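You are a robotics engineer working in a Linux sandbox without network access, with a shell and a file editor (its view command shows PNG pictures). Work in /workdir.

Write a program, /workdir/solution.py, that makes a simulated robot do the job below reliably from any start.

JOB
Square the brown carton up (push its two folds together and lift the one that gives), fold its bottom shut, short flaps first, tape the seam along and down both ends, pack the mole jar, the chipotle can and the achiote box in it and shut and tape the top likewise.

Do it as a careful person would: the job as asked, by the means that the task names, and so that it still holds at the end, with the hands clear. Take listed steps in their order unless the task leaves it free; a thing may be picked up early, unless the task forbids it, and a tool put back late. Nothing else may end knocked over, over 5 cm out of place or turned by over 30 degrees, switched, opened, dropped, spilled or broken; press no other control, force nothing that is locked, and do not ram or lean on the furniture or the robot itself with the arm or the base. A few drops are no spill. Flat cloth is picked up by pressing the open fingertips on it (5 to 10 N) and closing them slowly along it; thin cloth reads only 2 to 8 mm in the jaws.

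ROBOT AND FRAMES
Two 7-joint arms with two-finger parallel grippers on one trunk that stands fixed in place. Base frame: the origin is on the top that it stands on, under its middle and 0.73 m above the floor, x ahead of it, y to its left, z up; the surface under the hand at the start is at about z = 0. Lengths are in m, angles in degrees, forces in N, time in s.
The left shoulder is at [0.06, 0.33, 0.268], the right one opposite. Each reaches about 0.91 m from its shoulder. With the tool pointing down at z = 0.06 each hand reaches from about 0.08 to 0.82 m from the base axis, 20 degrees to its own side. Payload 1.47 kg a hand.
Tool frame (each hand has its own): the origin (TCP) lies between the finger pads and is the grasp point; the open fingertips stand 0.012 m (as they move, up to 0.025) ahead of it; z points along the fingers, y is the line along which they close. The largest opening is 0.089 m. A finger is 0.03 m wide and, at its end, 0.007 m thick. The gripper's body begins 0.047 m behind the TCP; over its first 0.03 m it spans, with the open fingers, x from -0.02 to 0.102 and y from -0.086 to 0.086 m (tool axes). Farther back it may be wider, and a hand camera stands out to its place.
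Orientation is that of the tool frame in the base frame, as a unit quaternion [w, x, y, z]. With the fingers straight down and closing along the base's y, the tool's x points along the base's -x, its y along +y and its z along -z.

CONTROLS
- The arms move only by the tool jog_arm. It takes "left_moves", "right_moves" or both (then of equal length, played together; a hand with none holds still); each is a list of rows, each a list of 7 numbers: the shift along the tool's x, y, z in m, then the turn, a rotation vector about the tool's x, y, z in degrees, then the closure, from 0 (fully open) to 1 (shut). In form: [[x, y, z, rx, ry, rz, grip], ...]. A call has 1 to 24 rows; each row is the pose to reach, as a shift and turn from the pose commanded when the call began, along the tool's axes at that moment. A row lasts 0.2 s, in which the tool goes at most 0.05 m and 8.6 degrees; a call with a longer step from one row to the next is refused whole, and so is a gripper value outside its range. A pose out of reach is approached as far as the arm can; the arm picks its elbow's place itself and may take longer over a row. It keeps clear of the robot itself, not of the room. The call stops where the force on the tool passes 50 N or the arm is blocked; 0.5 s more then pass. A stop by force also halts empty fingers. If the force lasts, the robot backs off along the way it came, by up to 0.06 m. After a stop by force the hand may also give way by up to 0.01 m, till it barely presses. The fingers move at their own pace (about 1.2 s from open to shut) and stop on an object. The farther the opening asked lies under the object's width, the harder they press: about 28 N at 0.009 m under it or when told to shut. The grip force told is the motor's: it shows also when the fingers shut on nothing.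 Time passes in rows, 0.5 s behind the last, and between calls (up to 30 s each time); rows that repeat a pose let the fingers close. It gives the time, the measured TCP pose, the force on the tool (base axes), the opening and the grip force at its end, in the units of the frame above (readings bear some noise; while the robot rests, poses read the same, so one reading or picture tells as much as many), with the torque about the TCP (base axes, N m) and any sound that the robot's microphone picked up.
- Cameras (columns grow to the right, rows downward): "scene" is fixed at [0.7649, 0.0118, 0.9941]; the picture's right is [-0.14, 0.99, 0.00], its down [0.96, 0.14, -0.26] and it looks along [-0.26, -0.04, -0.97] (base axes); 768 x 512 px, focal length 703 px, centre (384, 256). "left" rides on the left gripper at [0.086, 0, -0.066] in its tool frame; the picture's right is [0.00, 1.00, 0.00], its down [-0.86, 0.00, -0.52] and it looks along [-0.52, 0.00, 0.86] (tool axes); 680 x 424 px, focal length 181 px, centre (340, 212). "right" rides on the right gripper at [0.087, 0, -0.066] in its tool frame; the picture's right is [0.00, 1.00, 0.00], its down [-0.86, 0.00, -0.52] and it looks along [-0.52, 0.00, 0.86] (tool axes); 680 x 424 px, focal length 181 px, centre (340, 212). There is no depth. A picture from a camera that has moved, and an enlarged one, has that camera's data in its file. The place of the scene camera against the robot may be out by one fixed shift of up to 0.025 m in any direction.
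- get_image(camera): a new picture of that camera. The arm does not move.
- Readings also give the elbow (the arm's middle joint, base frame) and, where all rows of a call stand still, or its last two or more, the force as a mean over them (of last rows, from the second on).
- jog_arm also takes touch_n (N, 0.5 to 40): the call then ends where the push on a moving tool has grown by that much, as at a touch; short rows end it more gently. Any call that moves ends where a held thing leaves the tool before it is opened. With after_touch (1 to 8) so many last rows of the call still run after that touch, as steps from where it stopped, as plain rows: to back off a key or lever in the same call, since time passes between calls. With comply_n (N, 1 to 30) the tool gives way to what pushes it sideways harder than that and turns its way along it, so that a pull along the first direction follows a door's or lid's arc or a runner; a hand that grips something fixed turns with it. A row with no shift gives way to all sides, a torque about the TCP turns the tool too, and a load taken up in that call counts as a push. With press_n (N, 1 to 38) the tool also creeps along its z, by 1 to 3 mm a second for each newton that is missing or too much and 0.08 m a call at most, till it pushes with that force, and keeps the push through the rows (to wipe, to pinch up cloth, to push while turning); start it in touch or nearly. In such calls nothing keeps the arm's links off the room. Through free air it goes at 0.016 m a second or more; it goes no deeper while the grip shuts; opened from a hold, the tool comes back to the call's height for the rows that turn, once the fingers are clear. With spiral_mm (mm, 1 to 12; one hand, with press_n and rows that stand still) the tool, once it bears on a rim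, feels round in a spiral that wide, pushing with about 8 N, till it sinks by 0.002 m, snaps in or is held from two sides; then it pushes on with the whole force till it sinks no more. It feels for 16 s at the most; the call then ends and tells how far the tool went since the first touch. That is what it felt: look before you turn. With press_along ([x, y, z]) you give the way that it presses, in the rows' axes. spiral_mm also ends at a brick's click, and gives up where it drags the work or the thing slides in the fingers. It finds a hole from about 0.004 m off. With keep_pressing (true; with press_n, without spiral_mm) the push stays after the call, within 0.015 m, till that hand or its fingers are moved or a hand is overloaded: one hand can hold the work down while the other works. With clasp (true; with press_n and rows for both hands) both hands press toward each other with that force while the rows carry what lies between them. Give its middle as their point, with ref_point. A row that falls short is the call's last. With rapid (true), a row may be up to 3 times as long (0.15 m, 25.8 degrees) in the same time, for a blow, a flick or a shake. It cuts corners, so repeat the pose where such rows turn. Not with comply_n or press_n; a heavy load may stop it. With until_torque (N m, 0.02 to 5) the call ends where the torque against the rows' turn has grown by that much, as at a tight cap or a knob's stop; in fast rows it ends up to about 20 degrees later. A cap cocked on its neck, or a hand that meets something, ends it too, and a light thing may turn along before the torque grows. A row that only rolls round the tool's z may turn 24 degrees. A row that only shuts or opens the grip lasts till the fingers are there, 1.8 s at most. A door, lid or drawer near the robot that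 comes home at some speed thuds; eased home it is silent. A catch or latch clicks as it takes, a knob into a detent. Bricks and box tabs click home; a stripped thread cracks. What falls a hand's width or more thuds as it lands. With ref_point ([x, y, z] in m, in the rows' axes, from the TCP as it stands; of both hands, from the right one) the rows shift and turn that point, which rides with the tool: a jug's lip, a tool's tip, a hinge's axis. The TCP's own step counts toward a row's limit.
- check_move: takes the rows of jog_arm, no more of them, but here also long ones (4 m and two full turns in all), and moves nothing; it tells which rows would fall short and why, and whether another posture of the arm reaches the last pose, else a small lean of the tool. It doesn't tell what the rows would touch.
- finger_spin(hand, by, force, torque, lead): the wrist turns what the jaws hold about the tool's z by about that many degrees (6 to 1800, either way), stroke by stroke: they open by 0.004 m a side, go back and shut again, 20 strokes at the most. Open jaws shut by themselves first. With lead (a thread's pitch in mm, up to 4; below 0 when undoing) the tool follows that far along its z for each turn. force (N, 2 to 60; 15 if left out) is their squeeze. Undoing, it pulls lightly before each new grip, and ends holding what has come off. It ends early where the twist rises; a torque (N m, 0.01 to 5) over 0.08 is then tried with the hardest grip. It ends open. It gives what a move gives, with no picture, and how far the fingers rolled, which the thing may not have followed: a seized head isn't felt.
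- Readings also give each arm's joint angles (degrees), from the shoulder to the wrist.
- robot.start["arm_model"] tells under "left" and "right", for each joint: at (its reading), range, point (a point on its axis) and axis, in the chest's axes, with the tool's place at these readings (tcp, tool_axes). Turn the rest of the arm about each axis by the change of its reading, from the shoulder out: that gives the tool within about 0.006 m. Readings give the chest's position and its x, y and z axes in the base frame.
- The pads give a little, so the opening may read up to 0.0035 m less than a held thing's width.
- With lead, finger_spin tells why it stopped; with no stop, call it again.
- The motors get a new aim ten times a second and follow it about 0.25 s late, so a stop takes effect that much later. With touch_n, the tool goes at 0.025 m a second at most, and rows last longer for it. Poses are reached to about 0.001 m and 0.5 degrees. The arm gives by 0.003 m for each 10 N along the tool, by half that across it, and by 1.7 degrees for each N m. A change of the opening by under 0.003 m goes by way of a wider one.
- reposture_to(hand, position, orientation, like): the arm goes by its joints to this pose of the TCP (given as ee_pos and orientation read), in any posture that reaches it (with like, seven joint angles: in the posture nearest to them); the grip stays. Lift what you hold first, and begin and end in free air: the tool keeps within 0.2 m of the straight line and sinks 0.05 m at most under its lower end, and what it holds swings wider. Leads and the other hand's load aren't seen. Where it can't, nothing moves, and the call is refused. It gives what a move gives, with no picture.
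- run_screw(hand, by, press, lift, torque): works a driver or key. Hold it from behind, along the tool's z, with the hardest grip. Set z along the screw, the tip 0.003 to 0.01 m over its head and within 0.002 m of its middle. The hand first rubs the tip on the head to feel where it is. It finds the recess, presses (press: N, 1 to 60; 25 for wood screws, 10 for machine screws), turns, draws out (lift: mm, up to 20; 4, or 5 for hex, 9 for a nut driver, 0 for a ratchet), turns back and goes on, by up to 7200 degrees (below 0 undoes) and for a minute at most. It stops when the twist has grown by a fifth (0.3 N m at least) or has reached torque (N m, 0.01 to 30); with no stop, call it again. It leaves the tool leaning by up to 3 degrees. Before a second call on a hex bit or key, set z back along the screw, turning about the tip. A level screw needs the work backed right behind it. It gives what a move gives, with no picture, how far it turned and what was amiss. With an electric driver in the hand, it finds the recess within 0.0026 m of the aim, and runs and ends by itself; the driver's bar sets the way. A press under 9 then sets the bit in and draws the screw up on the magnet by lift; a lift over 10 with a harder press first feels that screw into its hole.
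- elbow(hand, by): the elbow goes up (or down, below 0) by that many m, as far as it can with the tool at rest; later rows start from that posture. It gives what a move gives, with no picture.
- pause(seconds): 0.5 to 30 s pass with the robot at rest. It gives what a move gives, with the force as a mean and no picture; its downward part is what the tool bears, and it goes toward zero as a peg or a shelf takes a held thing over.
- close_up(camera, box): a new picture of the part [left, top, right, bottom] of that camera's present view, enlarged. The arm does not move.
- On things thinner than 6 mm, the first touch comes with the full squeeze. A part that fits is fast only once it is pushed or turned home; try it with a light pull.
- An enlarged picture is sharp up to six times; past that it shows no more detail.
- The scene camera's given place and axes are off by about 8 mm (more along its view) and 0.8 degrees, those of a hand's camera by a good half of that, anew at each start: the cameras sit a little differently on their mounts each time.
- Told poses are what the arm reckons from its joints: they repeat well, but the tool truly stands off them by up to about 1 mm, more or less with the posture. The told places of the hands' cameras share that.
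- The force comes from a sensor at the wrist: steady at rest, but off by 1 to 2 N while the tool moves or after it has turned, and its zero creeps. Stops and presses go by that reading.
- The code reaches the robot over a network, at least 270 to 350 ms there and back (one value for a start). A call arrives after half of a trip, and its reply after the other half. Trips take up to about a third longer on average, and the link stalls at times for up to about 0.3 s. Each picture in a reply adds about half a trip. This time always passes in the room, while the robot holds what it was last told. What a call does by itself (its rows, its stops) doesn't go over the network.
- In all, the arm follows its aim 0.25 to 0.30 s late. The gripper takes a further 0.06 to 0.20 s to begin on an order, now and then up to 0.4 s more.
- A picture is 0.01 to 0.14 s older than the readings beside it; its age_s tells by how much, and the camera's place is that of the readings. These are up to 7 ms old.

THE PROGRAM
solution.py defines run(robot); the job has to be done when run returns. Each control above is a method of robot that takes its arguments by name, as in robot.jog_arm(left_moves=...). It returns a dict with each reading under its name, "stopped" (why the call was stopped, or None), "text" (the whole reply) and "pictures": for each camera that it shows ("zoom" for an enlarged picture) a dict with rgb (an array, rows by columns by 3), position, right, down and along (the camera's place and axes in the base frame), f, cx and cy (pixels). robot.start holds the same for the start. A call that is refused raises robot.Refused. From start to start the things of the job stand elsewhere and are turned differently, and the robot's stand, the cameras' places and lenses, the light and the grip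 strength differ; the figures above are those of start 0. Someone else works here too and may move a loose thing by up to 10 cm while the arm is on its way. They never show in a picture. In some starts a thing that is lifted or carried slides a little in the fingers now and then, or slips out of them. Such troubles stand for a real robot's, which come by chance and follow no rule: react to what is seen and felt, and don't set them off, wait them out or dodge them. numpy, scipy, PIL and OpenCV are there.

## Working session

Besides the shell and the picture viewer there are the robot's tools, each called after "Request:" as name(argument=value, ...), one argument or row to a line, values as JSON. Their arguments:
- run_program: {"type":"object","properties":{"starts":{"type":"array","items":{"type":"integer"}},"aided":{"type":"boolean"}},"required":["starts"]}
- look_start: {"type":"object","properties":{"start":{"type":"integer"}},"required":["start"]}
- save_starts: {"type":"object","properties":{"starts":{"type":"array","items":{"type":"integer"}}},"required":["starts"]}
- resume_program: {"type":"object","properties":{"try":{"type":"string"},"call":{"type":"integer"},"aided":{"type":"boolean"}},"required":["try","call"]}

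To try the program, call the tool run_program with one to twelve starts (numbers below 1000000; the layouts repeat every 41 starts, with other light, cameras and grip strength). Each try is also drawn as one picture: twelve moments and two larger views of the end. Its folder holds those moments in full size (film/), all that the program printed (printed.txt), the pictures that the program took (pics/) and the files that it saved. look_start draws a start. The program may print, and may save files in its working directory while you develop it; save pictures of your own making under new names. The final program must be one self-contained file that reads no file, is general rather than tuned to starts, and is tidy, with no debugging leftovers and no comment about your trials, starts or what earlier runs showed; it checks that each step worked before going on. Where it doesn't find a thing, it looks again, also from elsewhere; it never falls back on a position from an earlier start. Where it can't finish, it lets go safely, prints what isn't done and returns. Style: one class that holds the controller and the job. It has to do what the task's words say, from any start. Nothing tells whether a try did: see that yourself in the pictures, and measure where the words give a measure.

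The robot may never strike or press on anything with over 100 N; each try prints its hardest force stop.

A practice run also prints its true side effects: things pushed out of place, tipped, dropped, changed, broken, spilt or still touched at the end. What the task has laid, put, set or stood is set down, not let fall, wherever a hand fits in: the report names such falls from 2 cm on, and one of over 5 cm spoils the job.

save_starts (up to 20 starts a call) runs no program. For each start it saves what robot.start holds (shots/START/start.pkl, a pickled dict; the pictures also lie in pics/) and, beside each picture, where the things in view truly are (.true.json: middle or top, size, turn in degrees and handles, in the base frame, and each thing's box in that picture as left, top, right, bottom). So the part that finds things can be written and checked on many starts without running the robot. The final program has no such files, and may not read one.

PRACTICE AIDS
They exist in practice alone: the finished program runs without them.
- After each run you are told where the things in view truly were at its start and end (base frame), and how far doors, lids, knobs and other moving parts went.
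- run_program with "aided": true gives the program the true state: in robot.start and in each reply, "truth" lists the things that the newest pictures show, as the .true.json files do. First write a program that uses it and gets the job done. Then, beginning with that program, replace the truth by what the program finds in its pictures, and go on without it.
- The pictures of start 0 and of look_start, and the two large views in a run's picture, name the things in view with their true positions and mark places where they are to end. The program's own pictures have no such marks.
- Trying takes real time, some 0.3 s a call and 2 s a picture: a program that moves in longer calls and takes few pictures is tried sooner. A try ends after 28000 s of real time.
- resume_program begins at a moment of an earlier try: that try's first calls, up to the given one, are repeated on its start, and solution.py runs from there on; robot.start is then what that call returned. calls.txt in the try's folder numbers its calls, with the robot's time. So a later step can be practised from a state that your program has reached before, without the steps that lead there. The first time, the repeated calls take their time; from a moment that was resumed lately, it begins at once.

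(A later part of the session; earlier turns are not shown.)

Request:
resume_program(
  try="027_start27",
  call=29,
  aided=true,
)

```text
start 27: the program ran to its end; ended at 76 s after 12 calls; force stops 1, the hardest at 50 N; side effects: pantry box back is still touched; pantry box left is still touched; picture: runs/028_start27/film.png
truly, at the start (base frame, m): mole jar middle [0.476, 0.28, 0.038], turned -104.0 degrees; brown carton inside top [0.575, -0.16, 0.089], turned 90.0 degrees; chipotle can middle [0.389, 0.319, 0.027], turned -122.0 degrees; achiote box middle [0.302, 0.358, 0.019], turned -110.0 degrees; carton leaflet middle [0.22, -0.075, 0.133], turned 90.0 degrees; brown carton left top flap middle [0.44, -0.195, 0.009], turned to 0.0 degrees (shut 90.0, open 0.0); brown carton front top flap middle [0.436, -0.16, 0.002], turned to 0.0 degrees (shut 90.0, open 0.0); brown carton back top flap middle [0.436, 0.01, 0.012], turned to 0.0 degrees (shut 90.0, open 0.0); brown carton left wall middle [0.53, -0.195, 0.009], turned to 2.0 degrees (shut 90.0, open 0.0); aluminum tray middle [0.389, 0.319, 0.007], turned -114.0 degrees; brown carton back wall middle [0.53, 0.01, 0.012], turned to 178.0 degrees (shut 90.0, open 0.0); brown carton left bottom flap middle [0.62, -0.195, 0.009], turned to 0.0 degrees (shut 90.0, open 0.0); brown carton front bottom flap middle [0.624, -0.16, 0.002], turned to 0.0 degrees (shut 90.0, open 0.0); brown carton back bottom flap middle [0.624, 0.01, 0.012], turned to 0.0 degrees (shut 90.0, open 0.0); red tape gun middle [0.511, -0.415, 0.029], turned -180.0 degrees
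truly, at the end (base frame, m): brown carton middle [0.531, -0.151, 0.002], turned 90.0 degrees; mole jar middle [0.476, 0.28, 0.038], turned -104.0 degrees; brown carton inside top [0.575, -0.151, 0.089], turned 90.0 degrees; chipotle can middle [0.389, 0.319, 0.027], turned -122.0 degrees; achiote box middle [0.302, 0.358, 0.019], turned -110.0 degrees; brown carton right wall middle [0.531, 0.046, 0.04], turned to 26.8 degrees (shut 90.0, open 0.0); brown carton left wall middle [0.531, -0.196, 0.044], turned to 26.8 degrees (shut 90.0, open 0.0); brown carton back wall middle [0.531, 0.001, 0.082], turned to 153.2 degrees (shut 90.0, open 0.0); brown carton right bottom flap middle [0.621, 0.046, 0.04], turned to -0.0 degrees (shut 90.0, open 0.0); brown carton right top flap middle [0.441, 0.046, 0.04], turned to -0.0 degrees (shut 90.0, open 0.0); brown carton left top flap middle [0.441, -0.196, 0.044], turned to 0.0 degrees (shut 90.0, open 0.0); brown carton left bottom flap middle [0.621, -0.196, 0.044], turned to 0.0 degrees (shut 90.0, open 0.0); red tape gun middle [0.511, -0.415, 0.029], turned -180.0 degrees; brown carton back bottom flap middle [0.625, 0.001, 0.082], turned to 0.0 degrees (shut 90.0, open 0.0); brown carton back top flap middle [0.437, 0.001, 0.082], turned to 0.0 degrees (shut 90.0, open 0.0); brown carton front top flap middle [0.437, -0.151, 0.002], turned to 0.0 degrees (shut 90.0, open 0.0)
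truly, parts that move: brown carton left top flap turns from 90 (shut) to 0 (open) degrees: 0 at the start, 0 to 0 on the way, 0 at the end; brown carton front top flap turns from 90 (shut) to 0 (open) degrees: 0 at the start, 0 to 0 on the way, 0 at the end; brown carton back top flap turns from 90 (shut) to 0 (open) degrees: 0 at the start, 0 to 0 on the way, 0 at the end; brown carton left wall turns from 90 (shut) to 0 (open) degrees: 2 at the start, 2 to 26.8 on the way, 26.8 at the end; brown carton back wall turns from 90 (shut) to 0 (open) degrees: 178 at the start, 153.2 to 178 on the way, 153.2 at the end; brown carton left bottom flap turns from 90 (shut) to 0 (open) degrees: 0 at the start, 0 to 0 on the way, 0 at the end; brown carton front bottom flap turns from 90 (shut) to 0 (open) degrees: 0 at the start, 0 to 0 on the way, 0 at the end; brown carton back bottom flap turns from 90 (shut) to 0 (open) degrees: 0 at the start, 0 to 0 on the way, 0 at the end
-0.020 0.000 [530.  149.8  10. ] [ 530.2 -300.2    3.3] span 450.1 [-0.3 -0.1 -0.2] [0.  0.3 0. ]
0.007 0.000 [531.1 129.   10. ] [ 530.6 -279.     3.4] span 408.0 [-0.6  8.   0.8] [-0.3 -8.4  0.6]
0.007 0.012 [531.1 128.9  20.9] [ 530.9 -278.8    3.3] span 408.0 [-0.3  7.8 -0.6] [ 0.1 -8.   0. ]
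0.010 0.012 [531.4 128.5  21. ] [ 531.1 -278.6    3.3] span 407.5 [-0.2 11.6 -0.2] [ -0.2 -11.8   0.2]
0.013 0.012 [531.5 128.4  20.5] [ 531.1 -278.     3.2] span 406.8 [ 0.  14.3  0.5] [ -0.2 -14.7   0.2]
0.016 0.012 [532.  128.3  20.5] [ 531.6 -277.6    3.2] span 406.3 [-0.2 18.3  0.5] [  0.1 -18.    0.4]
 wall [5.6]  [0.577, -0.159, 0.089] 90.0 F [-0.2 18.3  0.5] [  0.1 -18.    0.4]
0.016 0.030 [531.5 126.4  39.3] [ 531.3 -277.     3.4] span 405.0 [-0.5 16.6  1.4] [  1.1 -17.    0.1]
0.016 0.050 [531.6 123.9  59.2] [ 530.8 -274.9    3.4] span 402.7 [-0.4 13.2  2.2] [  0.4 -14.4  -0.1]
0.016 0.070 [531.5 120.   80.2] [ 530.4 -270.6    3.3] span 398.1 [-0.2  8.3  1.7] [ 0.5 -8.8 -0.4]
 wall [26.7]  [0.575, -0.151, 0.089] 90.0 F [-0.2  8.3  1.7] [ 0.5 -8.8 -0.4]
MARK pop 40 t=75
```

```bash
cd /workdir
cat dev/common.py > exp.py && cat >> exp.py <<'E'
def tip(g): return TIP-.013*(1-g)**2.4
def run(robot):
    b=Dev(robot,state=('028_start27','pop')); u=Y; a=X; A0=V(.53,-.28,.004); 
    KR=V(-.015,0,TIP); KL=V(0,-.0244,.0219)
    def right(P,lean):
        R=frame(-UP*cos(lean)+u*sin(lean),-u); return (V(*P[:2],.03*sin(lean)+.0003)-R@KR,R,1.)
    def left(P,lean,g=.45):
        R=frame(-UP*cos(lean)-u*sin(lean),a); return (P-R@KL,R,g)
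    C=lambda A,th,r=.17:A+.24*u+r*(cos(th)*u+sin(th)*UP)
    def pair(th):
        A=A0+u*.12*(1-cos(th)); sq=np.interp(th,(27,45,88),(.006,.004,.002))
        return {'left':left(C(A,th,.169)-sq*u,np.interp(th,(27,88),(15,8))),'right':right(A+(sq-.004*sin(th))*u,np.interp(th,(60,88),(7,26)))}
    for ths in ((35,45,55,60),(70,80,88)):
        both(b,[pair(t) for t in ths],step=.01); b.show(str(ths[-1]))
    A=A0+u*.12*(1-cos(88))
    b.move({'left':[left(C(A,88,.164)-.002*u,8)]},step=.002); b.show('press'); b.mark('up')
    b.shift('right',V(0,-.08,.08)); b.shift('right',V(0,-.1,.05)); b.show('alone')
    for ths in ((95,102,110),(118,126,133),(120,110,100),(95,89)):
        b.move({'left':[left(C(A,t,.164),8) for t in ths]},step=.008); b.show(str(ths[-1]))
    b.shift('left',.04*UP,step=.005); T=b.show('free'); b.mark('tube')
    c=V(*T['back wall']['centre'][:2],0); c2=V(.55,-.075,0)
    def clasp(c,yaw,z,roll,half,lean=28,g=.5):
        u=rot(UP,yaw)@X; o={}
        for h in HANDS:
            out=SIDE[h]*u; R=rot(u,-roll)@frame(-UP*cos(lean)-out*sin(lean),out); o[h]=(c+z*UP+half*out-R@V(-.015,0,tip(g)),R,g)
        return o
    turn=[clasp(c+(c2-c)*r/90,90+20*r/90,.089*cos(r)+.1365*sin(r)+.006,r-45,.117) for r in range(0,91,10)]
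    path=[clasp(c,90,.14,-45,.15),clasp(c,90,.089,-45,.15)]+turn
    b.things['carton']=[block(c+.089*UP,np.eye(3),(.273,.248,.178))]
    for h in HANDS: print('gap',b.hand_gap(h,[p[h] for p in path],['carton'])); b.reach(h,[p[h] for p in path],NONE)
    both(b,[clasp(c,90,.089,-45,.135)]); both(b,[clasp(c,90,.089,-45,.117)],step=.004); b.show('clasp')
    both(b,turn[:5]); b.show('half'); both(b,turn[5:]); both(b,[clasp(c2,110,.136,45,.117)],step=.003); b.show('down')
    both(b,[clasp(c2,110,.136,45,.15)],step=.006); b.show('free'); b.mark('stood')
    c=c2; u=rot(UP,110)@X
    def short(phi,r=.068,off=.012,lean=15):
        return {h:poke(h,c+SIDE[h]*u*(.122-r*sin(phi)+off*cos(phi))+UP*(.1835+r*cos(phi)+.004*sin(phi)),u,lean) for h in HANDS}
    both(b,[clasp(c2,110,.25,0,.16),short(0,off=.04)])
    both(b,[short(p) for p in range(0,106,15)],step=.01); b.show('105')
    for i in range(3): b.reply=b.robot.pause(seconds=15); b.show('wait')
    for k in range(3):
        both(b,[short(p) for p in range(90,10,-15)],step=.02); b.show('rest')
        both(b,[short(p) for p in range(30,106,15)],step=.02); b.show('105')
    b.mark('s105')
E
python3 build.py exp.py && echo ok
```

```text
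ok
```

Request:
resume_program(
  try="028_start27",
  call=40,
  aided=true,
)

```text
start 27: the program ran to its end; ended at 206 s after 57 calls; force stops 0; side effects: pantry box left bottom is still touched; pantry box right bottom is still touched; picture: runs/029_start27/film.png
truly, at the start (base frame, m): mole jar middle [0.476, 0.28, 0.038], turned -104.0 degrees; brown carton inside top [0.575, -0.16, 0.089], turned 90.0 degrees; chipotle can middle [0.389, 0.319, 0.027], turned -122.0 degrees; achiote box middle [0.302, 0.358, 0.019], turned -110.0 degrees; carton leaflet middle [0.22, -0.075, 0.133], turned 90.0 degrees; brown carton left top flap middle [0.44, -0.195, 0.009], turned to 0.0 degrees (shut 90.0, open 0.0); brown carton front top flap middle [0.436, -0.16, 0.002], turned to 0.0 degrees (shut 90.0, open 0.0); brown carton back top flap middle [0.436, 0.01, 0.012], turned to 0.0 degrees (shut 90.0, open 0.0); brown carton left wall middle [0.53, -0.195, 0.009], turned to 2.0 degrees (shut 90.0, open 0.0); aluminum tray middle [0.389, 0.319, 0.007], turned -114.0 degrees; brown carton back wall middle [0.53, 0.01, 0.012], turned to 178.0 degrees (shut 90.0, open 0.0); brown carton left bottom flap middle [0.62, -0.195, 0.009], turned to 0.0 degrees (shut 90.0, open 0.0); brown carton front bottom flap middle [0.624, -0.16, 0.002], turned to 0.0 degrees (shut 90.0, open 0.0); brown carton back bottom flap middle [0.624, 0.01, 0.012], turned to 0.0 degrees (shut 90.0, open 0.0); red tape gun middle [0.511, -0.415, 0.029], turned -180.0 degrees
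truly, at the end (base frame, m): brown carton middle [0.642, -0.044, 0.136], turned 109.0 degrees; mole jar middle [0.476, 0.28, 0.038], turned -104.0 degrees; brown carton inside top [0.56, -0.072, 0.181], turned 109.0 degrees; chipotle can middle [0.389, 0.319, 0.027], turned -122.0 degrees; achiote box middle [0.302, 0.358, 0.019], turned -110.0 degrees; brown carton left bottom flap middle [0.586, -0.148, 0.168], turned to 111.2 degrees (shut 90.0, open 0.0); brown carton right bottom flap middle [0.533, 0.005, 0.17], turned to 107.8 degrees (shut 90.0, open 0.0); brown carton left wall middle [0.598, -0.187, 0.136], turned to 89.4 degrees (shut 90.0, open 0.0); brown carton right wall middle [0.52, 0.044, 0.136], turned to 89.4 degrees (shut 90.0, open 0.0); brown carton back bottom flap middle [0.477, -0.098, 0.23], turned to 0.7 degrees (shut 90.0, open 0.0); brown carton back wall middle [0.477, -0.098, 0.136], turned to 90.6 degrees (shut 90.0, open 0.0); brown carton front bottom flap middle [0.641, -0.044, 0.23], turned to 0.6 degrees (shut 90.0, open 0.0); brown carton left top flap middle [0.598, -0.186, 0.047], turned to 0.4 degrees (shut 90.0, open 0.0); brown carton right top flap middle [0.52, 0.045, 0.047], turned to -0.7 degrees (shut 90.0, open 0.0); brown carton back top flap middle [0.478, -0.098, 0.043], turned to 1.2 degrees (shut 90.0, open 0.0); brown carton front top flap middle [0.642, -0.044, 0.043], turned to 0.2 degrees (shut 90.0, open 0.0)
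truly, parts that move: brown carton left top flap turns from 90 (shut) to 0 (open) degrees: 0 at the start, 0 to 0.5 on the way, 0.4 at the end; brown carton front top flap turns from 90 (shut) to 0 (open) degrees: 0 at the start, -0.1 to 12.9 on the way, 0.2 at the end; brown carton back top flap turns from 90 (shut) to 0 (open) degrees: 0 at the start, 0 to 1.3 on the way, 1.2 at the end; brown carton left wall turns from 90 (shut) to 0 (open) degrees: 2 at the start, 2 to 133.6 on the way, 89.4 at the end; brown carton back wall turns from 90 (shut) to 0 (open) degrees: 178 at the start, 46.4 to 178 on the way, 90.6 at the end; brown carton left bottom flap turns from 90 (shut) to 0 (open) degrees: 0 at the start, 0 to 111.3 on the way, 111.2 at the end; brown carton front bottom flap turns from 90 (shut) to 0 (open) degrees: 0 at the start, 0 to 0.7 on the way, 0.6 at the end; brown carton back bottom flap turns from 90 (shut) to 0 (open) degrees: 0 at the start, 0 to 0.8 on the way, 0.7 at the end
60 wall [60.4]  None None F [0.  3.2 1. ] [-0.3 -3.2 -0.2]
88 wall [91.2]  None None F [-0.4  1.8  2.2] [ 0.2 -1.5 -1.9]
press wall [92.1]  None None F [-2.4  1.6  7.7] [ 0.8 -1.2 -1.9]
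MARK up 46 t=83
alone wall [90.7]  None None F [0.2 1.2 4.4] [ 0.2  0.3 -0.4]
110 wall [111.9]  None None F [-0.4  0.5  1.4] [ 0.3  0.1 -0.3]
133 wall [133.6]  [0.575, -0.046, 0.089] 90.0 F [-0.2  0.6  0.6] [ 0.3  0.6 -0.5]
100 wall [101.7]  None None F [-0.3 -0.2  2.6] [ 0.2  0.3 -0.3]
89 wall [91.2]  None None F [-2.   0.3  5. ] [ 0.2  0.2 -0.1]
free wall [74.6]  None None F [ 0.   0.2 -0.1] [0.3 0.2 0.1]
MARK tube 59 t=103
gap 0.04771378360549783
reach left 0.31 [-31.  57.  55.  77.  -2.  96. 123.]
gap 0.06140737621274083
reach right 0.89 [ 10.  44. -12.  75.  37. 106.  96.]
clasp wall [71.6] Rb=-2 None None F [-1.6 17.   6.9] [  1.6 -19.1  -0.8]
halt ['left', 'right'] True in row 4 (right hand): the held thing left the tool; the commanded pose is now the measured 
half wall [92.8] Rb=-1 None None F [-0.3  1.7  0.6] [ 1.5 -1.4  0.9]
down wall [92.7] Ft=13 Rb=-1 [0.567, -0.066, 0.185] 108.0 F [-4.6  9.2  2.2] [ 1.9 -9.1  3.3]
free wall [90.4] Rb=-1 [0.56, -0.07, 0.181] 109.0 F [-0.2  0.   0.3] [ 0.3  0.6 -0.1]
MARK stood 76 t=131
105 wall [89.7] Lb=109 Rb=107 [0.561, -0.071, 0.181] 108.0 F [-0.2  0.3  3.3] [0.1 0.4 3.4]
wait wall [89.7] Lb=109 Rb=107 [0.561, -0.071, 0.181] 109.0 F [-0.1  0.3  3. ] [0.6 0.2 2.8]
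wait wall [89.7] Lb=109 Rb=107 [0.561, -0.071, 0.181] 109.0 F [-0.1  0.3  2.9] [0.6 0.3 2.8]
wait wall [89.7] Lb=109 Rb=107 [0.561, -0.071, 0.181] 109.0 F [-0.2  0.2  2.8] [0.5 0.2 3. ]
rest wall [89.7] Lb=65 Rb=64 [0.56, -0.071, 0.181] 109.0 F [-0.8  0.1  0. ] [-0.1  0.3 -0.4]
105 wall [89.6] Lb=111 Rb=108 [0.56, -0.071, 0.181] 109.0 F [-0.3  0.1  2.7] [0.5 0.  2.7]
rest wall [89.6] Lb=66 Rb=64 [0.56, -0.071, 0.181] 109.0 F [-0.4 -0.2 -0.5] [ 0.3  0.6 -0.5]
105 wall [89.6] Lb=111 Rb=108 [0.56, -0.071, 0.181] 109.0 F [-0.2  0.1  2.5] [ 0.1 -0.3  2.6]
rest wall [89.6] Bt=1 Lb=66 Rb=64 [0.559, -0.072, 0.181] 109.0 F [-0.7  0.1 -0.2] [ 0.1  0.8 -0.2]
105 wall [89.4] Bt=1 Lb=111 Rb=108 [0.56, -0.072, 0.181] 109.0 F [0.4 0.5 3.1] [0.  0.  2.9]
MARK s105 97 t=205
```

```bash
cd /workdir && cp exp.py dev/exp_square.py
cat > /tmp/a.py <<'E'
import sys; sys.path[:0]=['.','dev']
import tab,pickle,numpy as np,cv2
from lib import *
S={}; 
for s in range(41):
    T=tab.truth(s); d=pickle.load(open(f'shots/{s}/start.pkl','rb'))
    for cam in ('left','right','scene'):
        c={k:np.array(v) for k,v in d['pictures'][cam].items()}; im=cv2.medianBlur(c['rgb'],3).astype(float)
        def col(P):
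            u=proj(c,P).round().astype(int)
            if 0<=u[0]<im.shape[1] and 0<=u[1]<(240 if cam!='scene' else 512): return np.log(im[u[1],u[0]]+4)
        cs=[col(T[n]['centre']) for n in T if 'flap' in n]; cs=[x for x in cs if x is not None]
        if len(cs)<3: continue
        ref=np.median(cs,0); f=lambda x:(x[0]-x[1],x[1]-x[2],x[1])
        S.setdefault('carton abs',[]).append(f(ref))
        def add(n,P):
            x=col(np.array(P))
            if x is not None: S.setdefault(n,[]).append(f(x-ref))
        for x in cs: S.setdefault('carton',[]).append(f(x-ref))
        i=V(*T['brown carton inside']['top'][:2],0); add('table',i+V(-.25,-.12,0)); add('table2',i+V(-.1,.56,0))
        if cam=='scene': continue
        if 'red tape gun' in T:
            g=T['red tape gun']; R=rot(UP,g['yaw']); o=np.array(g['centre'])+R@V(-.092,-.017,0)
            add('hub',o+R@V(.129,.026,.028)); add('handle',o+R@V(.03,0,.015)); add('roll',o+R@V(.129,.071,.024))
        for n,r,z in (('mole jar',.027,.03),('chipotle can',.028,.025),('achiote box',0,0)):
            if n in T:
                p=V(*T[n]['centre'][:2],0); add(n+' top',p+T[n]['foot_top_z'][1]*UP); v=(c['position']-p)*V(1,1,0)
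                if r and np.linalg.norm(v)>.2: add(n+' side',p+z*UP+r*unit(v))
for n,v in S.items(): print('%-18s'%n,len(v),*[np.percentile(np.array(v)[:,k],[3,20,50,80,97]).round(2) for k in range(3)])
E
python3 /tmp/a.py; python3 - <<'E'
import sys; sys.path[:0]=['/workdir','/workdir/dev']
import tab,pickle,numpy as np,cv2
from lib import *
rows=[]
for s in (0,1,3,9,12,20,25,29):
    T=tab.truth(s); d=pickle.load(open(f'/workdir/shots/{s}/start.pkl','rb')); r=[]
    for cam in ('scene','left'):
        c={k:np.array(v) for k,v in d['pictures'][cam].items()}; R=rot(UP,T['aluminum tray']['yaw'])
        r.append(plane_view(c,V(*T['aluminum tray']['centre'][:2],.03),R@V(0,1,0),R@V(1,0,0),.38,.2,.001))
    rows.append(np.hstack(r))
cv2.imwrite('/tmp/m.png',np.hstack([np.vstack(rows[:4]),np.vstack(rows[4:])])[...,::-1])
E
```

```text
carton abs         114 [0.14 0.2  0.23 0.26 0.29] [0.29 0.34 0.38 0.41 0.45] [4.57 4.67 4.77 4.87 4.99]
carton             490 [-0.02 -0.01  0.    0.01  0.02] [-0.02 -0.01  0.    0.01  0.02] [-0.09 -0.02  0.    0.01  0.05]
table              110 [-0.21 -0.2  -0.19 -0.17 -0.01] [-0.28 -0.26 -0.22 -0.19 -0.03] [-0.19  0.    0.12  0.28  0.51]
table2             110 [-0.23 -0.2  -0.19 -0.16  0.18] [-0.37 -0.31 -0.27 -0.19  0.72] [-0.73 -0.19  0.13  0.43  0.73]
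handle             15 [-0.2   0.64  0.8   0.82  0.87] [-0.25 -0.2  -0.18 -0.16 -0.14] [-1.06 -0.78 -0.72 -0.56  0.07]
mole jar side      45 [-0.03  0.05  0.35  0.39  0.44] [-0.16 -0.06  0.05  0.14  0.2 ] [-1.58 -1.44 -1.33 -1.12 -0.65]
chipotle can top   56 [-0.26 -0.25 -0.22 -0.21 -0.12] [-0.43 -0.39 -0.35 -0.33 -0.23] [-0.06  0.29  0.62  0.76  0.86]
chipotle can side  51 [0.07 0.22 0.65 0.86 0.95] [-0.31 -0.17 -0.1  -0.05  0.05] [-1.84 -1.7  -1.47 -0.95 -0.6 ]
achiote box top    56 [-0.15  0.05  0.24  0.36  0.54] [-0.3   0.    0.2   0.53  0.89] [-0.56 -0.31 -0.11  0.28  0.55]
hub                30 [0.69 0.74 0.78 0.82 0.86] [-0.21 -0.19 -0.18 -0.15  0.04] [-0.93 -0.76 -0.75 -0.7  -0.67]
roll               29 [-0.17  0.19  0.2   0.59  0.79] [-0.21  0.04  0.28  0.41  0.48] [-0.72 -0.62 -0.22 -0.17 -0.04]
mole jar top       39 [-0.26 -0.19 -0.11 -0.08  0.07] [-0.26 -0.01  0.12  0.21  0.27] [-0.08  0.22  0.53  0.71  0.8 ]
```

View /tmp/m.png

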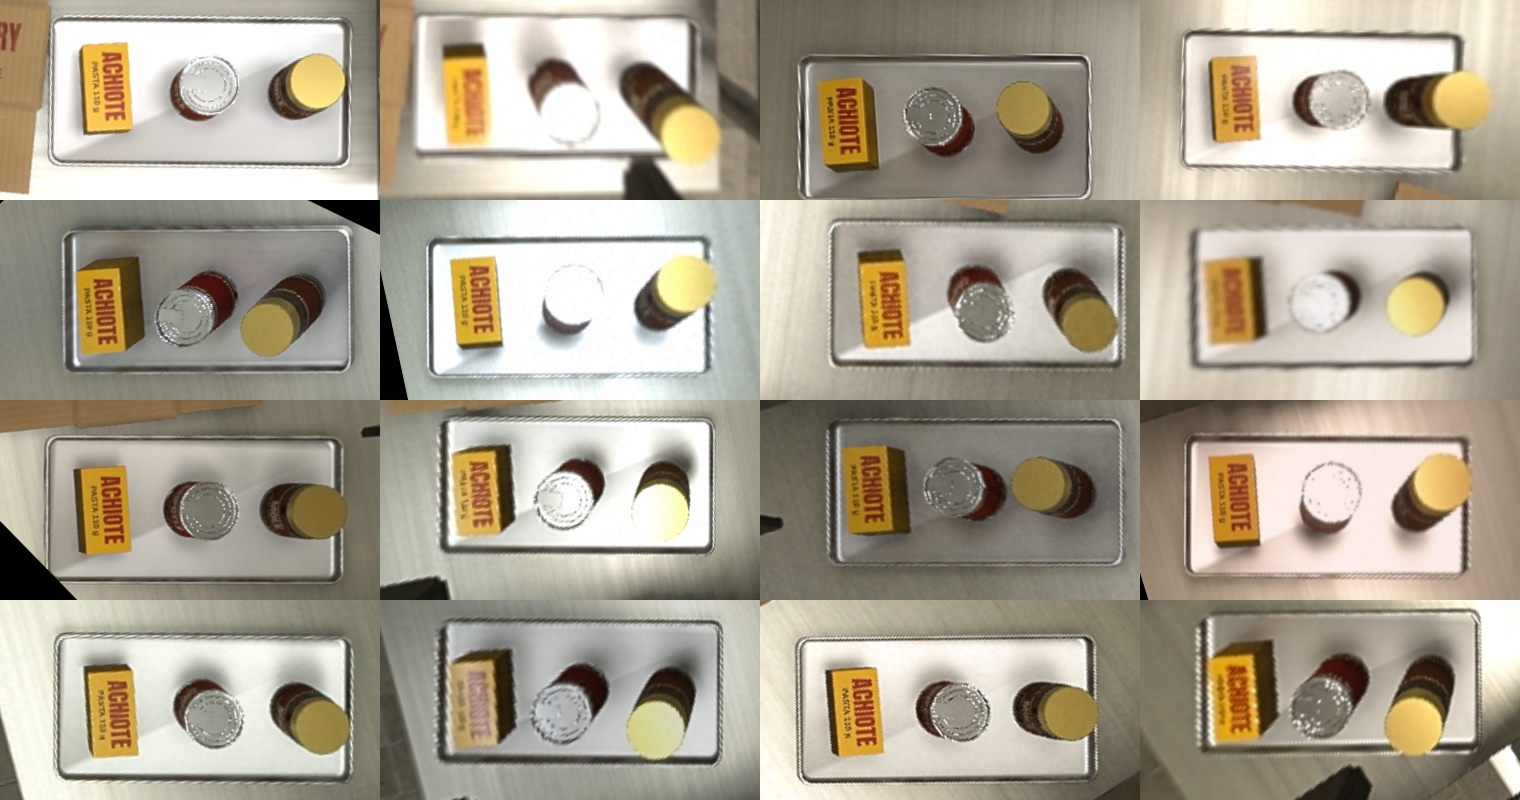

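```bash
cd /workdir && python3 - <<'E'
import sys; sys.path[:0]=['/workdir','/workdir/dev']
import tab,pickle,numpy as np,cv2
from lib import *
def pic(s,cam): return {k:np.array(v) for k,v in pickle.load(open(f'/workdir/shots/{s}/start.pkl','rb'))['pictures'][cam].items()}
L=[];C=[];G=[]
for s in range(41):
    T=tab.truth(s)
    for cam in ('left','right','scene'):
        c=pic(s,cam); t=T['carton leaflet']; R=rot(UP,t['yaw']-90); up=R@V(-np.sin(.44),0,np.cos(.44))
        im=plane_view(c,V(*t['centre'][:2],0)+R@V(.096,0,0)+.15*up,R@V(0,1,0),-up,.5,.36,.001).astype(float); im[im.sum(2)==0]=np.nan; L.append(im)
        if cam=='scene': continue
        i=T['brown carton inside']; R=rot(UP,i['yaw']-90); o=V(*i['top'][:2],.01)+R@V(-.045,.085,0)
        im=plane_view(c,o,R@V(0,1,0),R@V(1,0,0),.5,.36,.001).astype(float); im[im.sum(2)==0]=np.nan; C.append(im)
        if 'red tape gun' in T and cam=='right':
            g=T['red tape gun']; R=rot(UP,g['yaw']); o=np.array(g['centre'])+R@V(-.092+.1,-.017,.02)
            im=plane_view(c,o,R@V(1,0,0),R@V(0,-1,0),.5,.36,.001).astype(float); im[im.sum(2)==0]=np.nan; G.append(im)
cv2.imwrite('/tmp/m.png',np.hstack([grid(np.nanmedian(x,0).astype(np.uint8),.001) for x in (L,C,G)])[...,::-1])
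E
```

```text
(no output)
```

View /tmp/m.png

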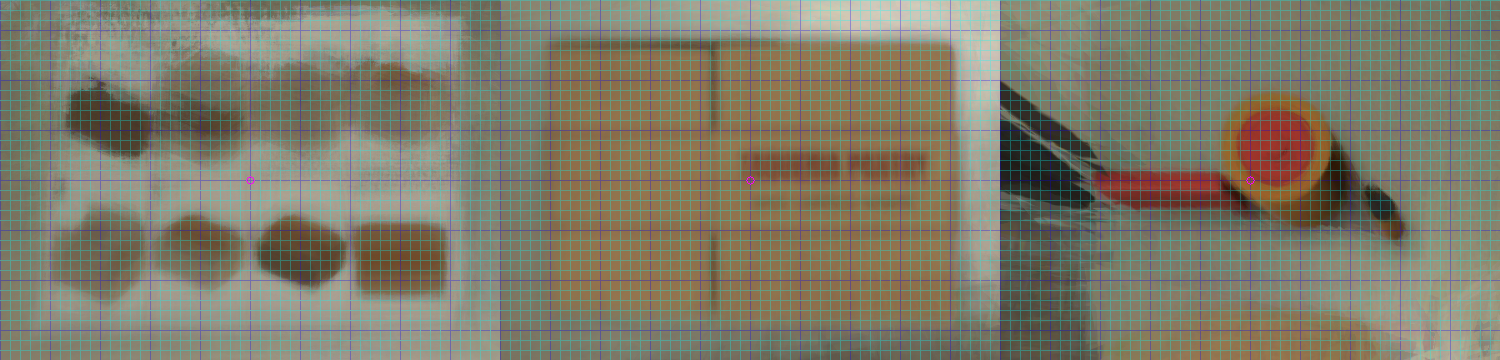

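```bash
cd /workdir && cat > src/b_sight.py <<'E'


# ------------------------------------------------------------------ sight

LONG, SHORT, WALL, FLAP, CARD = 0.24, 0.17, 0.101, 0.086, 0.004  # the carton's panels
END, FLANK = LONG / 2 + CARD, SHORT / 2 + CARD  # from its middle to the outer faces of its walls
TUBE = WALL / 2 + FLAP  # from its middle to the rim of its open flaps
TALL, LOW = WALL + FLAP + CARD / 2, WALL + CARD  # its height with one side open and with both shut
HUB = vec(0.129, 0.026, 0)  # middle of the tape roll, from the middle of the gun's handle
GOODS = {"mole jar": (0.054, 0.054, 0.068), "chipotle can": (0.056, 0.056, 0.046), "achiote box": (0.085, 0.045, 0.03)}


def slab(length, width, low, high, at=(0, 0, 0)):
    """A prism: its lower and its upper corners."""
    ring = [(x * length / 2, y * width / 2) for x, y in ((1, 1), (-1, 1), (-1, -1), (1, -1))]
    return np.array([[(x, y, z) for x, y in ring] for z in (low, high)]) + at


def drum(radius, low, high, at=(0, 0, 0)):
    return np.array([[(1.02 * radius * cos(a), 1.02 * radius * sin(a), z) for a in range(0, 360, 30)] for z in (low, high)]) + at


LEAFLET_LEAN = rot(Y, -25.4)
# What things look like: prisms, each with the colour that fills it and a weight. A carton's x runs along its seam.
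SHAPES = {
    "flat": [(slab(LONG + SHORT - 0.005, 2 * TUBE, 0.003, 0.011), "brown", 1)],
    "lying tube": [(slab(2 * END, 2 * TUBE, 0, 2 * FLANK), "brown", 1)],
    "lying": [(slab(2 * END, TALL, 0, 2 * FLANK), "brown", 1)],
    "tube": [(slab(2 * END - CARD, 2 * FLANK - CARD, 0, 2 * TUBE), "brown", 1)],
    "tall": [(slab(2 * END, 2 * FLANK, 0, TALL), "brown", 1)],
    "low": [(slab(2 * END, 2 * FLANK, 0, LOW), "brown", 1)],
    "tape gun": [(drum(0.037, 0.053, 0.055, HUB), "red", 1), (slab(0.128, 0.022, 0.013, 0.045, (0.002, 0, 0)), "red", 1)],
    "mole jar": [(drum(0.027, 0.004, 0.072), "dark", 1), (drum(0.027, 0.06, 0.072), "dark", -1),
                 (drum(0.026, 0.071, 0.072), "gold", 1.5)],
    "chipotle can": [(drum(0.028, 0.004, 0.05), "dark", 1), (drum(0.028, 0.048, 0.05), "dark", -1),
                     (drum(0.028, 0.048, 0.05), "grey", 0.3)],
    "achiote box": [(slab(0.085, 0.045, 0.004, 0.034), "grey", -0.5), (slab(0.085, 0.045, 0.004, 0.034), "yellow", 0.5)],
    "tray": [(slab(0.299, 0.149, 0.011, 0.012), "line", 1), (slab(0.284, 0.134, 0.011, 0.012), "line", -1)],
    "leaflet": [(slab(0.001, 0.084, z - 0.033, z + 0.033, (0, y, 0)) @ LEAFLET_LEAN.T, "grey", -1)
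                for y in (-0.15, -0.05, 0.05, 0.15) for z in (0.075, 0.218)]
    + [(slab(0.001, 0.42, 0, 0.297) @ LEAFLET_LEAN.T, "grey", 0.4)]}
# How each colour is told from redness, yellowness and lightness, all against the carton's brown: 1 is sure, -1 is not.
COLOURS = {
    "brown": lambda r, y, l: np.minimum((r + 0.5 * y + 0.16) / 0.1, (r + 0.14) / 0.06).clip(-1, 1) * (r < 0.62) * (y < 0.45),
    "red": lambda r, y, l: (r - 0.5 * y - 0.42) / 0.25,
    "dark": lambda r, y, l: np.minimum.reduce([(r - 0.02) / 0.12, (0.4 - y) / 0.15, (-0.35 - l) / 0.3]),
    "gold": lambda r, y, l: np.minimum.reduce([(y - r - 0.06) / 0.07, (0.12 - r) / 0.07, (0.5 - y) / 0.12]),
    "yellow": lambda r, y, l: ((r + y - 0.15) / 0.25).clip(-0.5, 1) * (l > -1),
    "grey": lambda r, y, l: (-0.24 - r - y) / 0.12,
    "line": lambda r, y, l: (cv2.morphologyEx(l, cv2.MORPH_BLACKHAT, np.ones((9, 9))) - 0.06) / 0.25 * (r < -0.1)}


def placed(points, pose):
    """Points of a thing in the base frame, for poses (x, y, heading, and perhaps the slant of its upright edges)."""
    x, y, turn, *slant = np.asarray(pose).T[(...,) + (None,) * (points.ndim - 1)]
    along = points[..., 0] + (points[..., 2] - FLANK) * sin(slant[0]) if slant else points[..., 0]
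    return np.stack(np.broadcast_arrays(x + along * cos(turn) - points[..., 1] * sin(turn),
                                        y + along * sin(turn) + points[..., 1] * cos(turn),
                                        points[..., 2] * (cos(slant[0]) if slant else 1)), -1)


class Camera:
    """What has been learnt of a camera: how it sits on its mount and how it shows the carton's brown."""

    def __init__(self, trust):
        self.trust, self.error, self.brown = trust, np.zeros(6), vec(0.23, 0.38, 4.77)


class View:
    """One picture, less the parts that the robot hides."""

    def __init__(self, picture, camera, centres, radii):
        self.camera, self.place = camera, np.array(picture["position"])
        self.axes = np.column_stack([picture[k] for k in ("right", "down", "along")])
        self.focus, self.middle = picture["f"], vec(picture["cx"], picture["cy"]) - 0.5
        r, g, b = np.moveaxis(np.log(cv2.GaussianBlur(np.float32(picture["rgb"]), (0, 0), 0.8) + 4), 2, 0)
        self.tones, self.sums = np.stack([r - g, g - b, g]), {}
        v, u = np.mgrid[1.5:g.shape[0]:4, 1.5:g.shape[1]:4]
        rays = unit(np.stack([u - self.middle[0], v - self.middle[1], 0 * u + self.focus], -1))
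        centres = (centres - self.place) @ self.axes - camera.error[:3]
        far = norm(centres) > radii + 0.02
        hidden = (rays @ centres[far].T > np.sqrt(norm(centres[far]) ** 2 - radii[far] ** 2)).any(-1)
        self.seen = np.float32((cv2.resize(np.uint8(hidden), g.shape[::-1]) == 0) & (r > np.log(20)))

    def project(self, points, error=None):
        """Pixels and depths."""
        error = self.camera.error if error is None else error
        d = ((points - self.place) @ self.axes - error[:3]) @ (np.eye(3) + np.cross(np.eye(3), error[3:]))
        depth = np.maximum(d[..., 2], 0.02)
        return self.middle + self.focus * d[..., :2] / depth[..., None], depth

    def hide(self, points):
        pixels = self.project(points.reshape(-1, 3))[0].clip(-9000, 9000)
        cv2.fillConvexPoly(self.seen, cv2.convexHull(np.int32(pixels)), 0)
        self.sums = {}

    def colour(self, name):
        tones = self.tones - np.float32(self.camera.brown)[:, None, None]
        return self.seen * (1 if name == "seen" else COLOURS[name](*tones).clip(-1, 1))

    def read(self, image, pixels):
        return ndimage.map_coordinates(image, [pixels[..., 1], pixels[..., 0]], order=1)

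    def sample(self, points):
        """The tones at points, against the carton's brown; nan where they are not seen."""
        pixels = self.project(points)[0]
        tones = np.stack([self.read(t, pixels) for t in self.tones], -1) - self.camera.brown
        return np.where(self.read(self.seen, pixels)[..., None] > 0.9, tones, np.nan)

    def cover(self, prisms, name, rows):
        """Sums a colour over the outline of each prism (n, 2, corners, 3), in square metres."""
        if name not in self.sums:
            self.sums[name] = np.pad(self.colour(name), ((1, 1), (1, 0))).cumsum(1)
        pixels, depth = self.project(prisms)
        n = len(prisms)
        a = np.float32(np.concatenate([pixels.reshape(n, -1, 2), pixels[:, 0]], 1))[:, :, None]
        b = np.float32(np.concatenate([np.roll(pixels, 1, 2).reshape(n, -1, 2), pixels[:, 1]], 1))[:, :, None]
        top, bottom = (f(a[..., 1], 1).clip(0, len(self.seen)) for f in (np.min, np.max))
        v = top + (bottom - top) * np.float32((np.arange(rows) + 0.5) / rows)
        t = (v[:, None] - a[..., 1]) / (b[..., 1] - a[..., 1] + 1e-6)
        u, cut = a[..., 0] + t * (b[..., 0] - a[..., 0]), (t >= 0) & (t <= 1)
        left = np.where(cut, u, 1e4).min(1)
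        right = np.maximum(np.where(cut, u, -1e4).max(1), left)
        sums = ndimage.map_coordinates(self.sums[name], [[v + 1, v + 1], [left + 0.5, right + 0.5]], order=1, mode="nearest")
        middle = prisms.mean((1, 2)) - self.place
        scale = np.maximum(middle @ self.axes[:, 2], 0) ** 3 / norm(middle) / self.focus ** 2
        return (sums[1] - sums[0]).mean(1) * (bottom - top)[:, 0] * scale


def likeness(views, shape, poses, rows=32):
    return sum(view.camera.trust * weight * view.cover(placed(prism, poses), colour, rows)
               for view in views for prism, colour, weight in shape)


def fit(views, shape, guess, spread):
    """The pose near a guess in which a shape suits the views best, and its score."""
    rng, mean, cov = np.random.default_rng(0), np.array(guess, float), np.diag(np.square(spread))
    for _ in range(11):
        poses = np.vstack([mean, rng.multivariate_normal(mean, cov, 30 * len(mean))])
        best = poses[np.argsort(-likeness(views, shape, poses))[:4 * len(mean)]]
        cov = 0.2 * cov + 0.8 * (best - mean).T @ (best - mean) / len(best)
        mean = best.mean(0)
    return mean, likeness(views, shape, mean[None])[0]


def search(views, shape, xs, ys, turns, *more):
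    """The best pose over ranges (from, to, step)."""
    ranges = (xs, ys, turns, *more)
    poses = np.stack(np.meshgrid(*(np.arange(*r) for r in ranges)), -1).reshape(-1, len(ranges))
    scores = np.concatenate([likeness(views, shape, part, 8) for part in np.array_split(poses, len(poses) // 2000 + 1)])
    step, found = vec(*(r[2] for r in ranges)), []
    for _ in range(3):
        guess = poses[scores.argmax()]
        found.append(fit(views, shape, guess, 0.7 * step))
        scores[(np.abs(poses - guess) < 2.5 * step).all(1)] = -1
        if scores.max() < 0.4 * found[0][1]:
            break
    return max(found, key=lambda f: f[1])[0]


def quality(views, shape, pose):
    """How well the seen parts of a shape are filled with its colours (1 at best), and how many times it is seen."""
    seen = [(prism, "seen", abs(weight) if colour == "grey" else weight) for prism, colour, weight in shape]
    most, points = likeness(views, seen, pose[None]), placed(shape[0][0], pose).reshape(-1, 3)
    points = (points[:, None] + points) / 2
    return likeness(views, shape, pose[None])[0] / (most[0] + 1e-9), sum(np.isfinite(v.sample(points)).mean() for v in views)


def calibrate(views, pose):
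    """Finds the flat carton's pose and the cameras' errors together, from its edges in all the views."""
    half, marks = (LONG + SHORT) / 2, []
    edges = [(vec(0, s * TUBE, 0), s * Y, X * np.linspace(-0.01, 0.19, 12)[:, None], 0.004, 0.014) for s in (-1, 1)]
    for s, low, high in ((-1, 0, 0.008), (1, 0.006, 0.014)):
        edges += [(vec(s * (half - 0.0035), side * 0.093, 0), s * X, Y * np.linspace(-0.03, 0.03, 5)[:, None], low, high)
                  for side in (-1, 1)]
    for view in views:
        rough, brown = fit([view], SHAPES["flat"], pose, (0.015, 0.015, 2))[0], view.colour("brown")
        for middle, out, along, low, high in edges:
            for spot in middle + along:
                line = view.project(placed(spot + (low + high) / 2 * UP + out * np.linspace(-0.016, 0.016, 65)[:, None], rough))[0]
                values = view.read(brown, line)
                if view.read(view.seen, line).min() > 0.9 and values[:8].mean() > 0.8 and values[-8:].mean() < -0.7:
                    inside = ((values - values[-8:].mean()) / (1 - values[-8:].mean())).sum() - 0.5
                    pixel = [np.interp(inside, np.arange(65), line[:, k]) for k in (0, 1)]
                    ends = [[spot + z * UP + 0.01 * k * np.cross(UP, out) for k in (-1, 1)] for z in (low, high)]
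                    marks.append((view, pixel, ends))
    cameras = list({id(v.camera): v.camera for v in views}.values())
    groups = [(v, *(np.array([m[k] for m in marks if m[0] is v]) for k in (1, 2))) for v in views]
    doubt = np.array([[0.003] * 3 + [0.005] * 3 if c.trust == 1 else [0.015] * 3 + [0.01] * 3 for c in cameras])

    def misfit(x):
        errors, out = x[3:].reshape(-1, 6) * doubt, [x[3:] / 2] * 4
        for view, pixels, ends in groups:
            if len(pixels):
                ends = view.project(placed(ends, pose + x[:3] * (0.01, 0.01, 1)), errors[cameras.index(view.camera)])[0]
                way, off = unit(ends[:, :, 1] - ends[:, :, 0]), pixels[:, None] - ends[:, :, 0]
                out.append((way[..., 0] * off[..., 1] - way[..., 1] * off[..., 0]).min(1) / 1.2)
        return np.concatenate(out)

    result = optimize.least_squares(misfit, np.zeros(3 + doubt.size), loss="soft_l1")
    if len(marks) > 40 and np.percentile(np.abs(result.fun[-len(marks):]), 90) < 2:
        for camera, error in zip(cameras, result.x[3:].reshape(-1, 6) * doubt):
            camera.error = error
        return pose + result.x[:3] * (0.01, 0.01, 1)
    return pose
E
python3 - <<'E'
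import re
s=open('/workdir/src/a_geom.py').read()
s=s.replace('''def hand_balls(grip):''','''def fingertip(grip):
    """How far a pad stands beside the TCP, and its tip ahead of it."""
    return OPENING / 2 * (1 - grip), TIP - 0.013 * (1 - grip) ** 2.4


def hand_balls(grip):''').replace("half, tip = OPENING / 2 * (1 - grip), TIP - 0.013 * (1 - grip) ** 2\n","half, tip = fingertip(grip)\n")
open('/workdir/src/a_geom.py','w').write(s)
E
cat > dev/vtest.py <<'E'
import sys,pickle,types,time; sys.path[:0]=['/workdir','/workdir/dev']
exec(''.join(open('/workdir/src/'+f).read() for f in ('a_geom.py','b_sight.py','c_motion.py')))
import tab
np.set_printoptions(precision=3,suppress=True,linewidth=200)
def true(s):
    T=tab.truth(s); o={}
    i=T['brown carton inside']; o['flat']=vec(*(i['top']+rot(UP,i['yaw']-90)@vec(-.045,.085,0))[:2],i['yaw'])
    t=T['carton leaflet']; o['leaflet']=vec(*(t['centre']+rot(UP,t['yaw']-90)@vec(.096,0,0))[:2],t['yaw']-90)
    if 'red tape gun' in T: g=T['red tape gun']; o['tape gun']=vec(*(g['centre']+rot(UP,g['yaw'])@vec(-.092,-.017,0))[:2],g['yaw'])
    if 'aluminum tray' in T: g=T['aluminum tray']; o['tray']=vec(*g['centre'][:2],g['yaw']+90)
    for n in GOODS:
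        if n in T: o[n]=vec(*T[n]['centre'][:2],T[n]['yaw'])
    return o
def one(s):
    d=pickle.load(open(f'/workdir/shots/{s}/start.pkl','rb')); b=Packer(types.SimpleNamespace(start=d)); T=true(s); t0=time.time()
    balls=[np.concatenate(x) for x in zip(*(b.standing(h) for h in HANDS))]
    cams={k:Camera(1 if k!='scene' else .5) for k in d['pictures']}
    V=[View(d['pictures'][k],cams[k],*balls) for k in cams]
    g=np.stack(np.meshgrid(np.arange(.3,.7,.02),np.arange(-.55,.4,.02),[0]),-1).reshape(-1,3)
    for v in V: v.camera.brown[:2]+=np.nanpercentile(v.sample(g),40,0)[:2]+(.19,.24)
    p=search(V,SHAPES['flat'],(.3,.8,.03),(-.4,.4,.03),(0,180,12))
    g=np.stack(np.meshgrid(np.arange(-.17,.17,.02),np.arange(-.1,.1,.02),[.01]),-1).reshape(-1,3)
    for v in V: v.camera.brown+=np.nanmedian(v.sample(placed(g,p)),0); v.sums={}
    P={'flat':calibrate(V,p)}; Q={'flat':quality(V,SHAPES['flat'],P['flat'])}
    for v in V: v.hide(placed(slab(.42,.285,0,.014),P['flat']))
    def find(n,*r): P[n]=search(V,SHAPES[n],*r); Q[n]=quality(V,SHAPES[n],P[n])
    find('leaflet',(.2,.55,.03),(-.3,.3,.04),(-60,61,12))
    for v in V: v.hide(placed(SHAPES['leaflet'][-1][0],P['leaflet']))
    h=search(V,[(drum(.037,.053,.055),'red',1)],(.2,.85,.025),(-.65,.65,.025),(0,1,1))
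    find('tape gun',(h[0]-.14,h[0]+.15,.02),(h[1]-.14,h[1]+.15,.02),(0,360,10))
    for v in V: v.hide(placed(slab(.32,.14,0,.06,(.092,.017,0)),P['tape gun']))
    for n in ('achiote box','mole jar','chipotle can'):
        find(n,(.05,.85,.02),(-.6,.7,.02),(0,180,45) if 'box' in n else (0,1,1))
        for v in V: v.hide(placed(SHAPES[n][0][0],P[n]))
    m=np.mean([P[n] for n in GOODS],0); find('tray',(m[0]-.04,m[0]+.041,.008),(m[1]-.04,m[1]+.041,.008),(0,180,4))
    o='%2d '%s
    for n in P:
        e=P[n]-T[n] if n in T else None
        o+='|%s %3.0f %.1f '%(n.split()[-1][:3],100*Q[n][0],Q[n][1])+('%3.0f%4.0f'%tuple(1e3*e[:2])+('%3.0f'%wrap(e[2],180) if n[-3:] not in('jar','can') else '') if e is not None else ' '*(7 if n[-3:] in('jar','can') else 10))
    return o+' %.0fs'%(time.time()-t0)
if __name__=='__main__':
    from multiprocessing import Pool
    for o in Pool(2).imap(one,[int(a) for a in sys.argv[1:]] or range(41)): print(o,flush=True)
E
OMP_NUM_THREADS=1 OPENBLAS_NUM_THREADS=1 python3 dev/vtest.py 0 1 3 6 10 12 14 15
```

```text
 0 |fla  98 3.0   1  -4 -1|lea  27 2.1 180 144-79|gun  73 2.1  -3  -6 -0|box  20 1.0 -261 -40 59|jar  72 0.9   5  -5|can  35 0.5  54-387|tra  10 0.1 -28-109-66 5s
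 1 |fla  96 2.9  -0  -1 -0|lea  28 3.0 223-210 51|gun   0 0.0 -274-376-17|box  83 2.6  -3   1  1|jar  43 3.0  -3  -1|can  33 3.0  -2  -0|tra  53 1.9  -4  -3  1 5s
 3 |fla  97 3.0   1  -3 -0|lea  28 2.2 253-192 68|gun   0 0.0 -526-424 -1|box  70 3.0   3  -1 -2|jar   0 0.0 160-424|can  36 3.0   1  -2|tra  28 0.2  55-128-89 5s
 6 |fla  95 3.0   5  -1 -0|lea  36 2.9 185-277 47|gun  47 0.0  -9   1 -2|box  74 3.0   5   2 -1|jar  39 3.0   7   0|can  22 3.0   5  -0|tra  38 2.0  -1  -4 -0 5s
10 |fla  98 2.8   8  -1  0|lea  30 3.0 125 294-85|gun  67 3.0   9  -5 -0|box  14 1.0 -247-154-10|jar   9 0.2 -66 200|can  46 0.6 237-353|tra   1 2.6 -36-147 15 5s
12 |fla  92 2.9   0  -1 -1|lea  31 2.6 145-118 74|gun  70 0.0  -4   0 -1|box  76 3.0  -1   1 -1|jar  44 3.0  -0   0|can  34 3.0  -0   1|tra  48 1.9  -2  -2 -1 5s
14 |fla  97 3.0   4   1 -0|lea  30 2.6 209-182 59|gun   0 0.0 -541-337 -5|box  73 3.0   8   5 -1|jar  42 2.3   6   2|can  36 3.0   6   3|tra  50 1.9   4   1 -1 4s
15 |fla  97 3.0   4   2  0|lea  34 2.8 136   4 87|gun  74 2.1   2   3  1|box  79 2.0   2   3  1|jar  39 2.0  -0   2|can  33 1.1 251-799|tra   4 0.3  39-228 34 5s
```

```bash
cd /workdir && python3 - <<'E'
s=open('dev/vtest.py').read()
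s=s.replace("def one(s):","def one(s,stop=0):").replace("    for v in V: v.hide(placed(slab(.42","    if stop: return V,T\n    for v in V: v.hide(placed(slab(.42")
open('dev/vtest.py','w').write(s)
E
cat > /tmp/a.py <<'E'
exec(open('/workdir/dev/vtest.py').read().split("if __name__")[0])
rows=[]
for s in (1,12):
    V,T=one(s,1); print(likeness(V,SHAPES['leaflet'],T['leaflet'][None]),quality(V,SHAPES['leaflet'],T['leaflet']))
    p=search(V,SHAPES['leaflet'],(.2,.55,.03),(-.3,.3,.04),(-60,61,12)); print(p,[likeness([v],SHAPES['leaflet'],p[None]) for v in V])
    r=[]
    for v in V:
        im=np.uint8(127+127*np.stack([v.colour(n) for n in ('grey','brown','dark')],-1)).copy()
        for pr,_,_ in SHAPES['leaflet']: cv2.polylines(im,[cv2.convexHull(np.int32(v.project(placed(pr,T['leaflet']).reshape(-1,3))[0]))],True,(255,255,255))
        r.append(cv2.resize(im,(560,350),interpolation=cv2.INTER_AREA))
    rows.append(np.hstack(r))
cv2.imwrite('/tmp/m.png',np.vstack(rows))
E
python3 /tmp/a.py
```

```text
[0.02] (np.float64(0.3407396075926364), np.float64(2.625))
[ 0.538 -0.258 51.642] [array([0.002]), array([0.037]), array([0.001])]
[0.02] (np.float64(0.29339866865453185), np.float64(2.0625))
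[  0.504  -0.182 -88.418] [array([-0.]), array([0.034]), array([0.011])]
```

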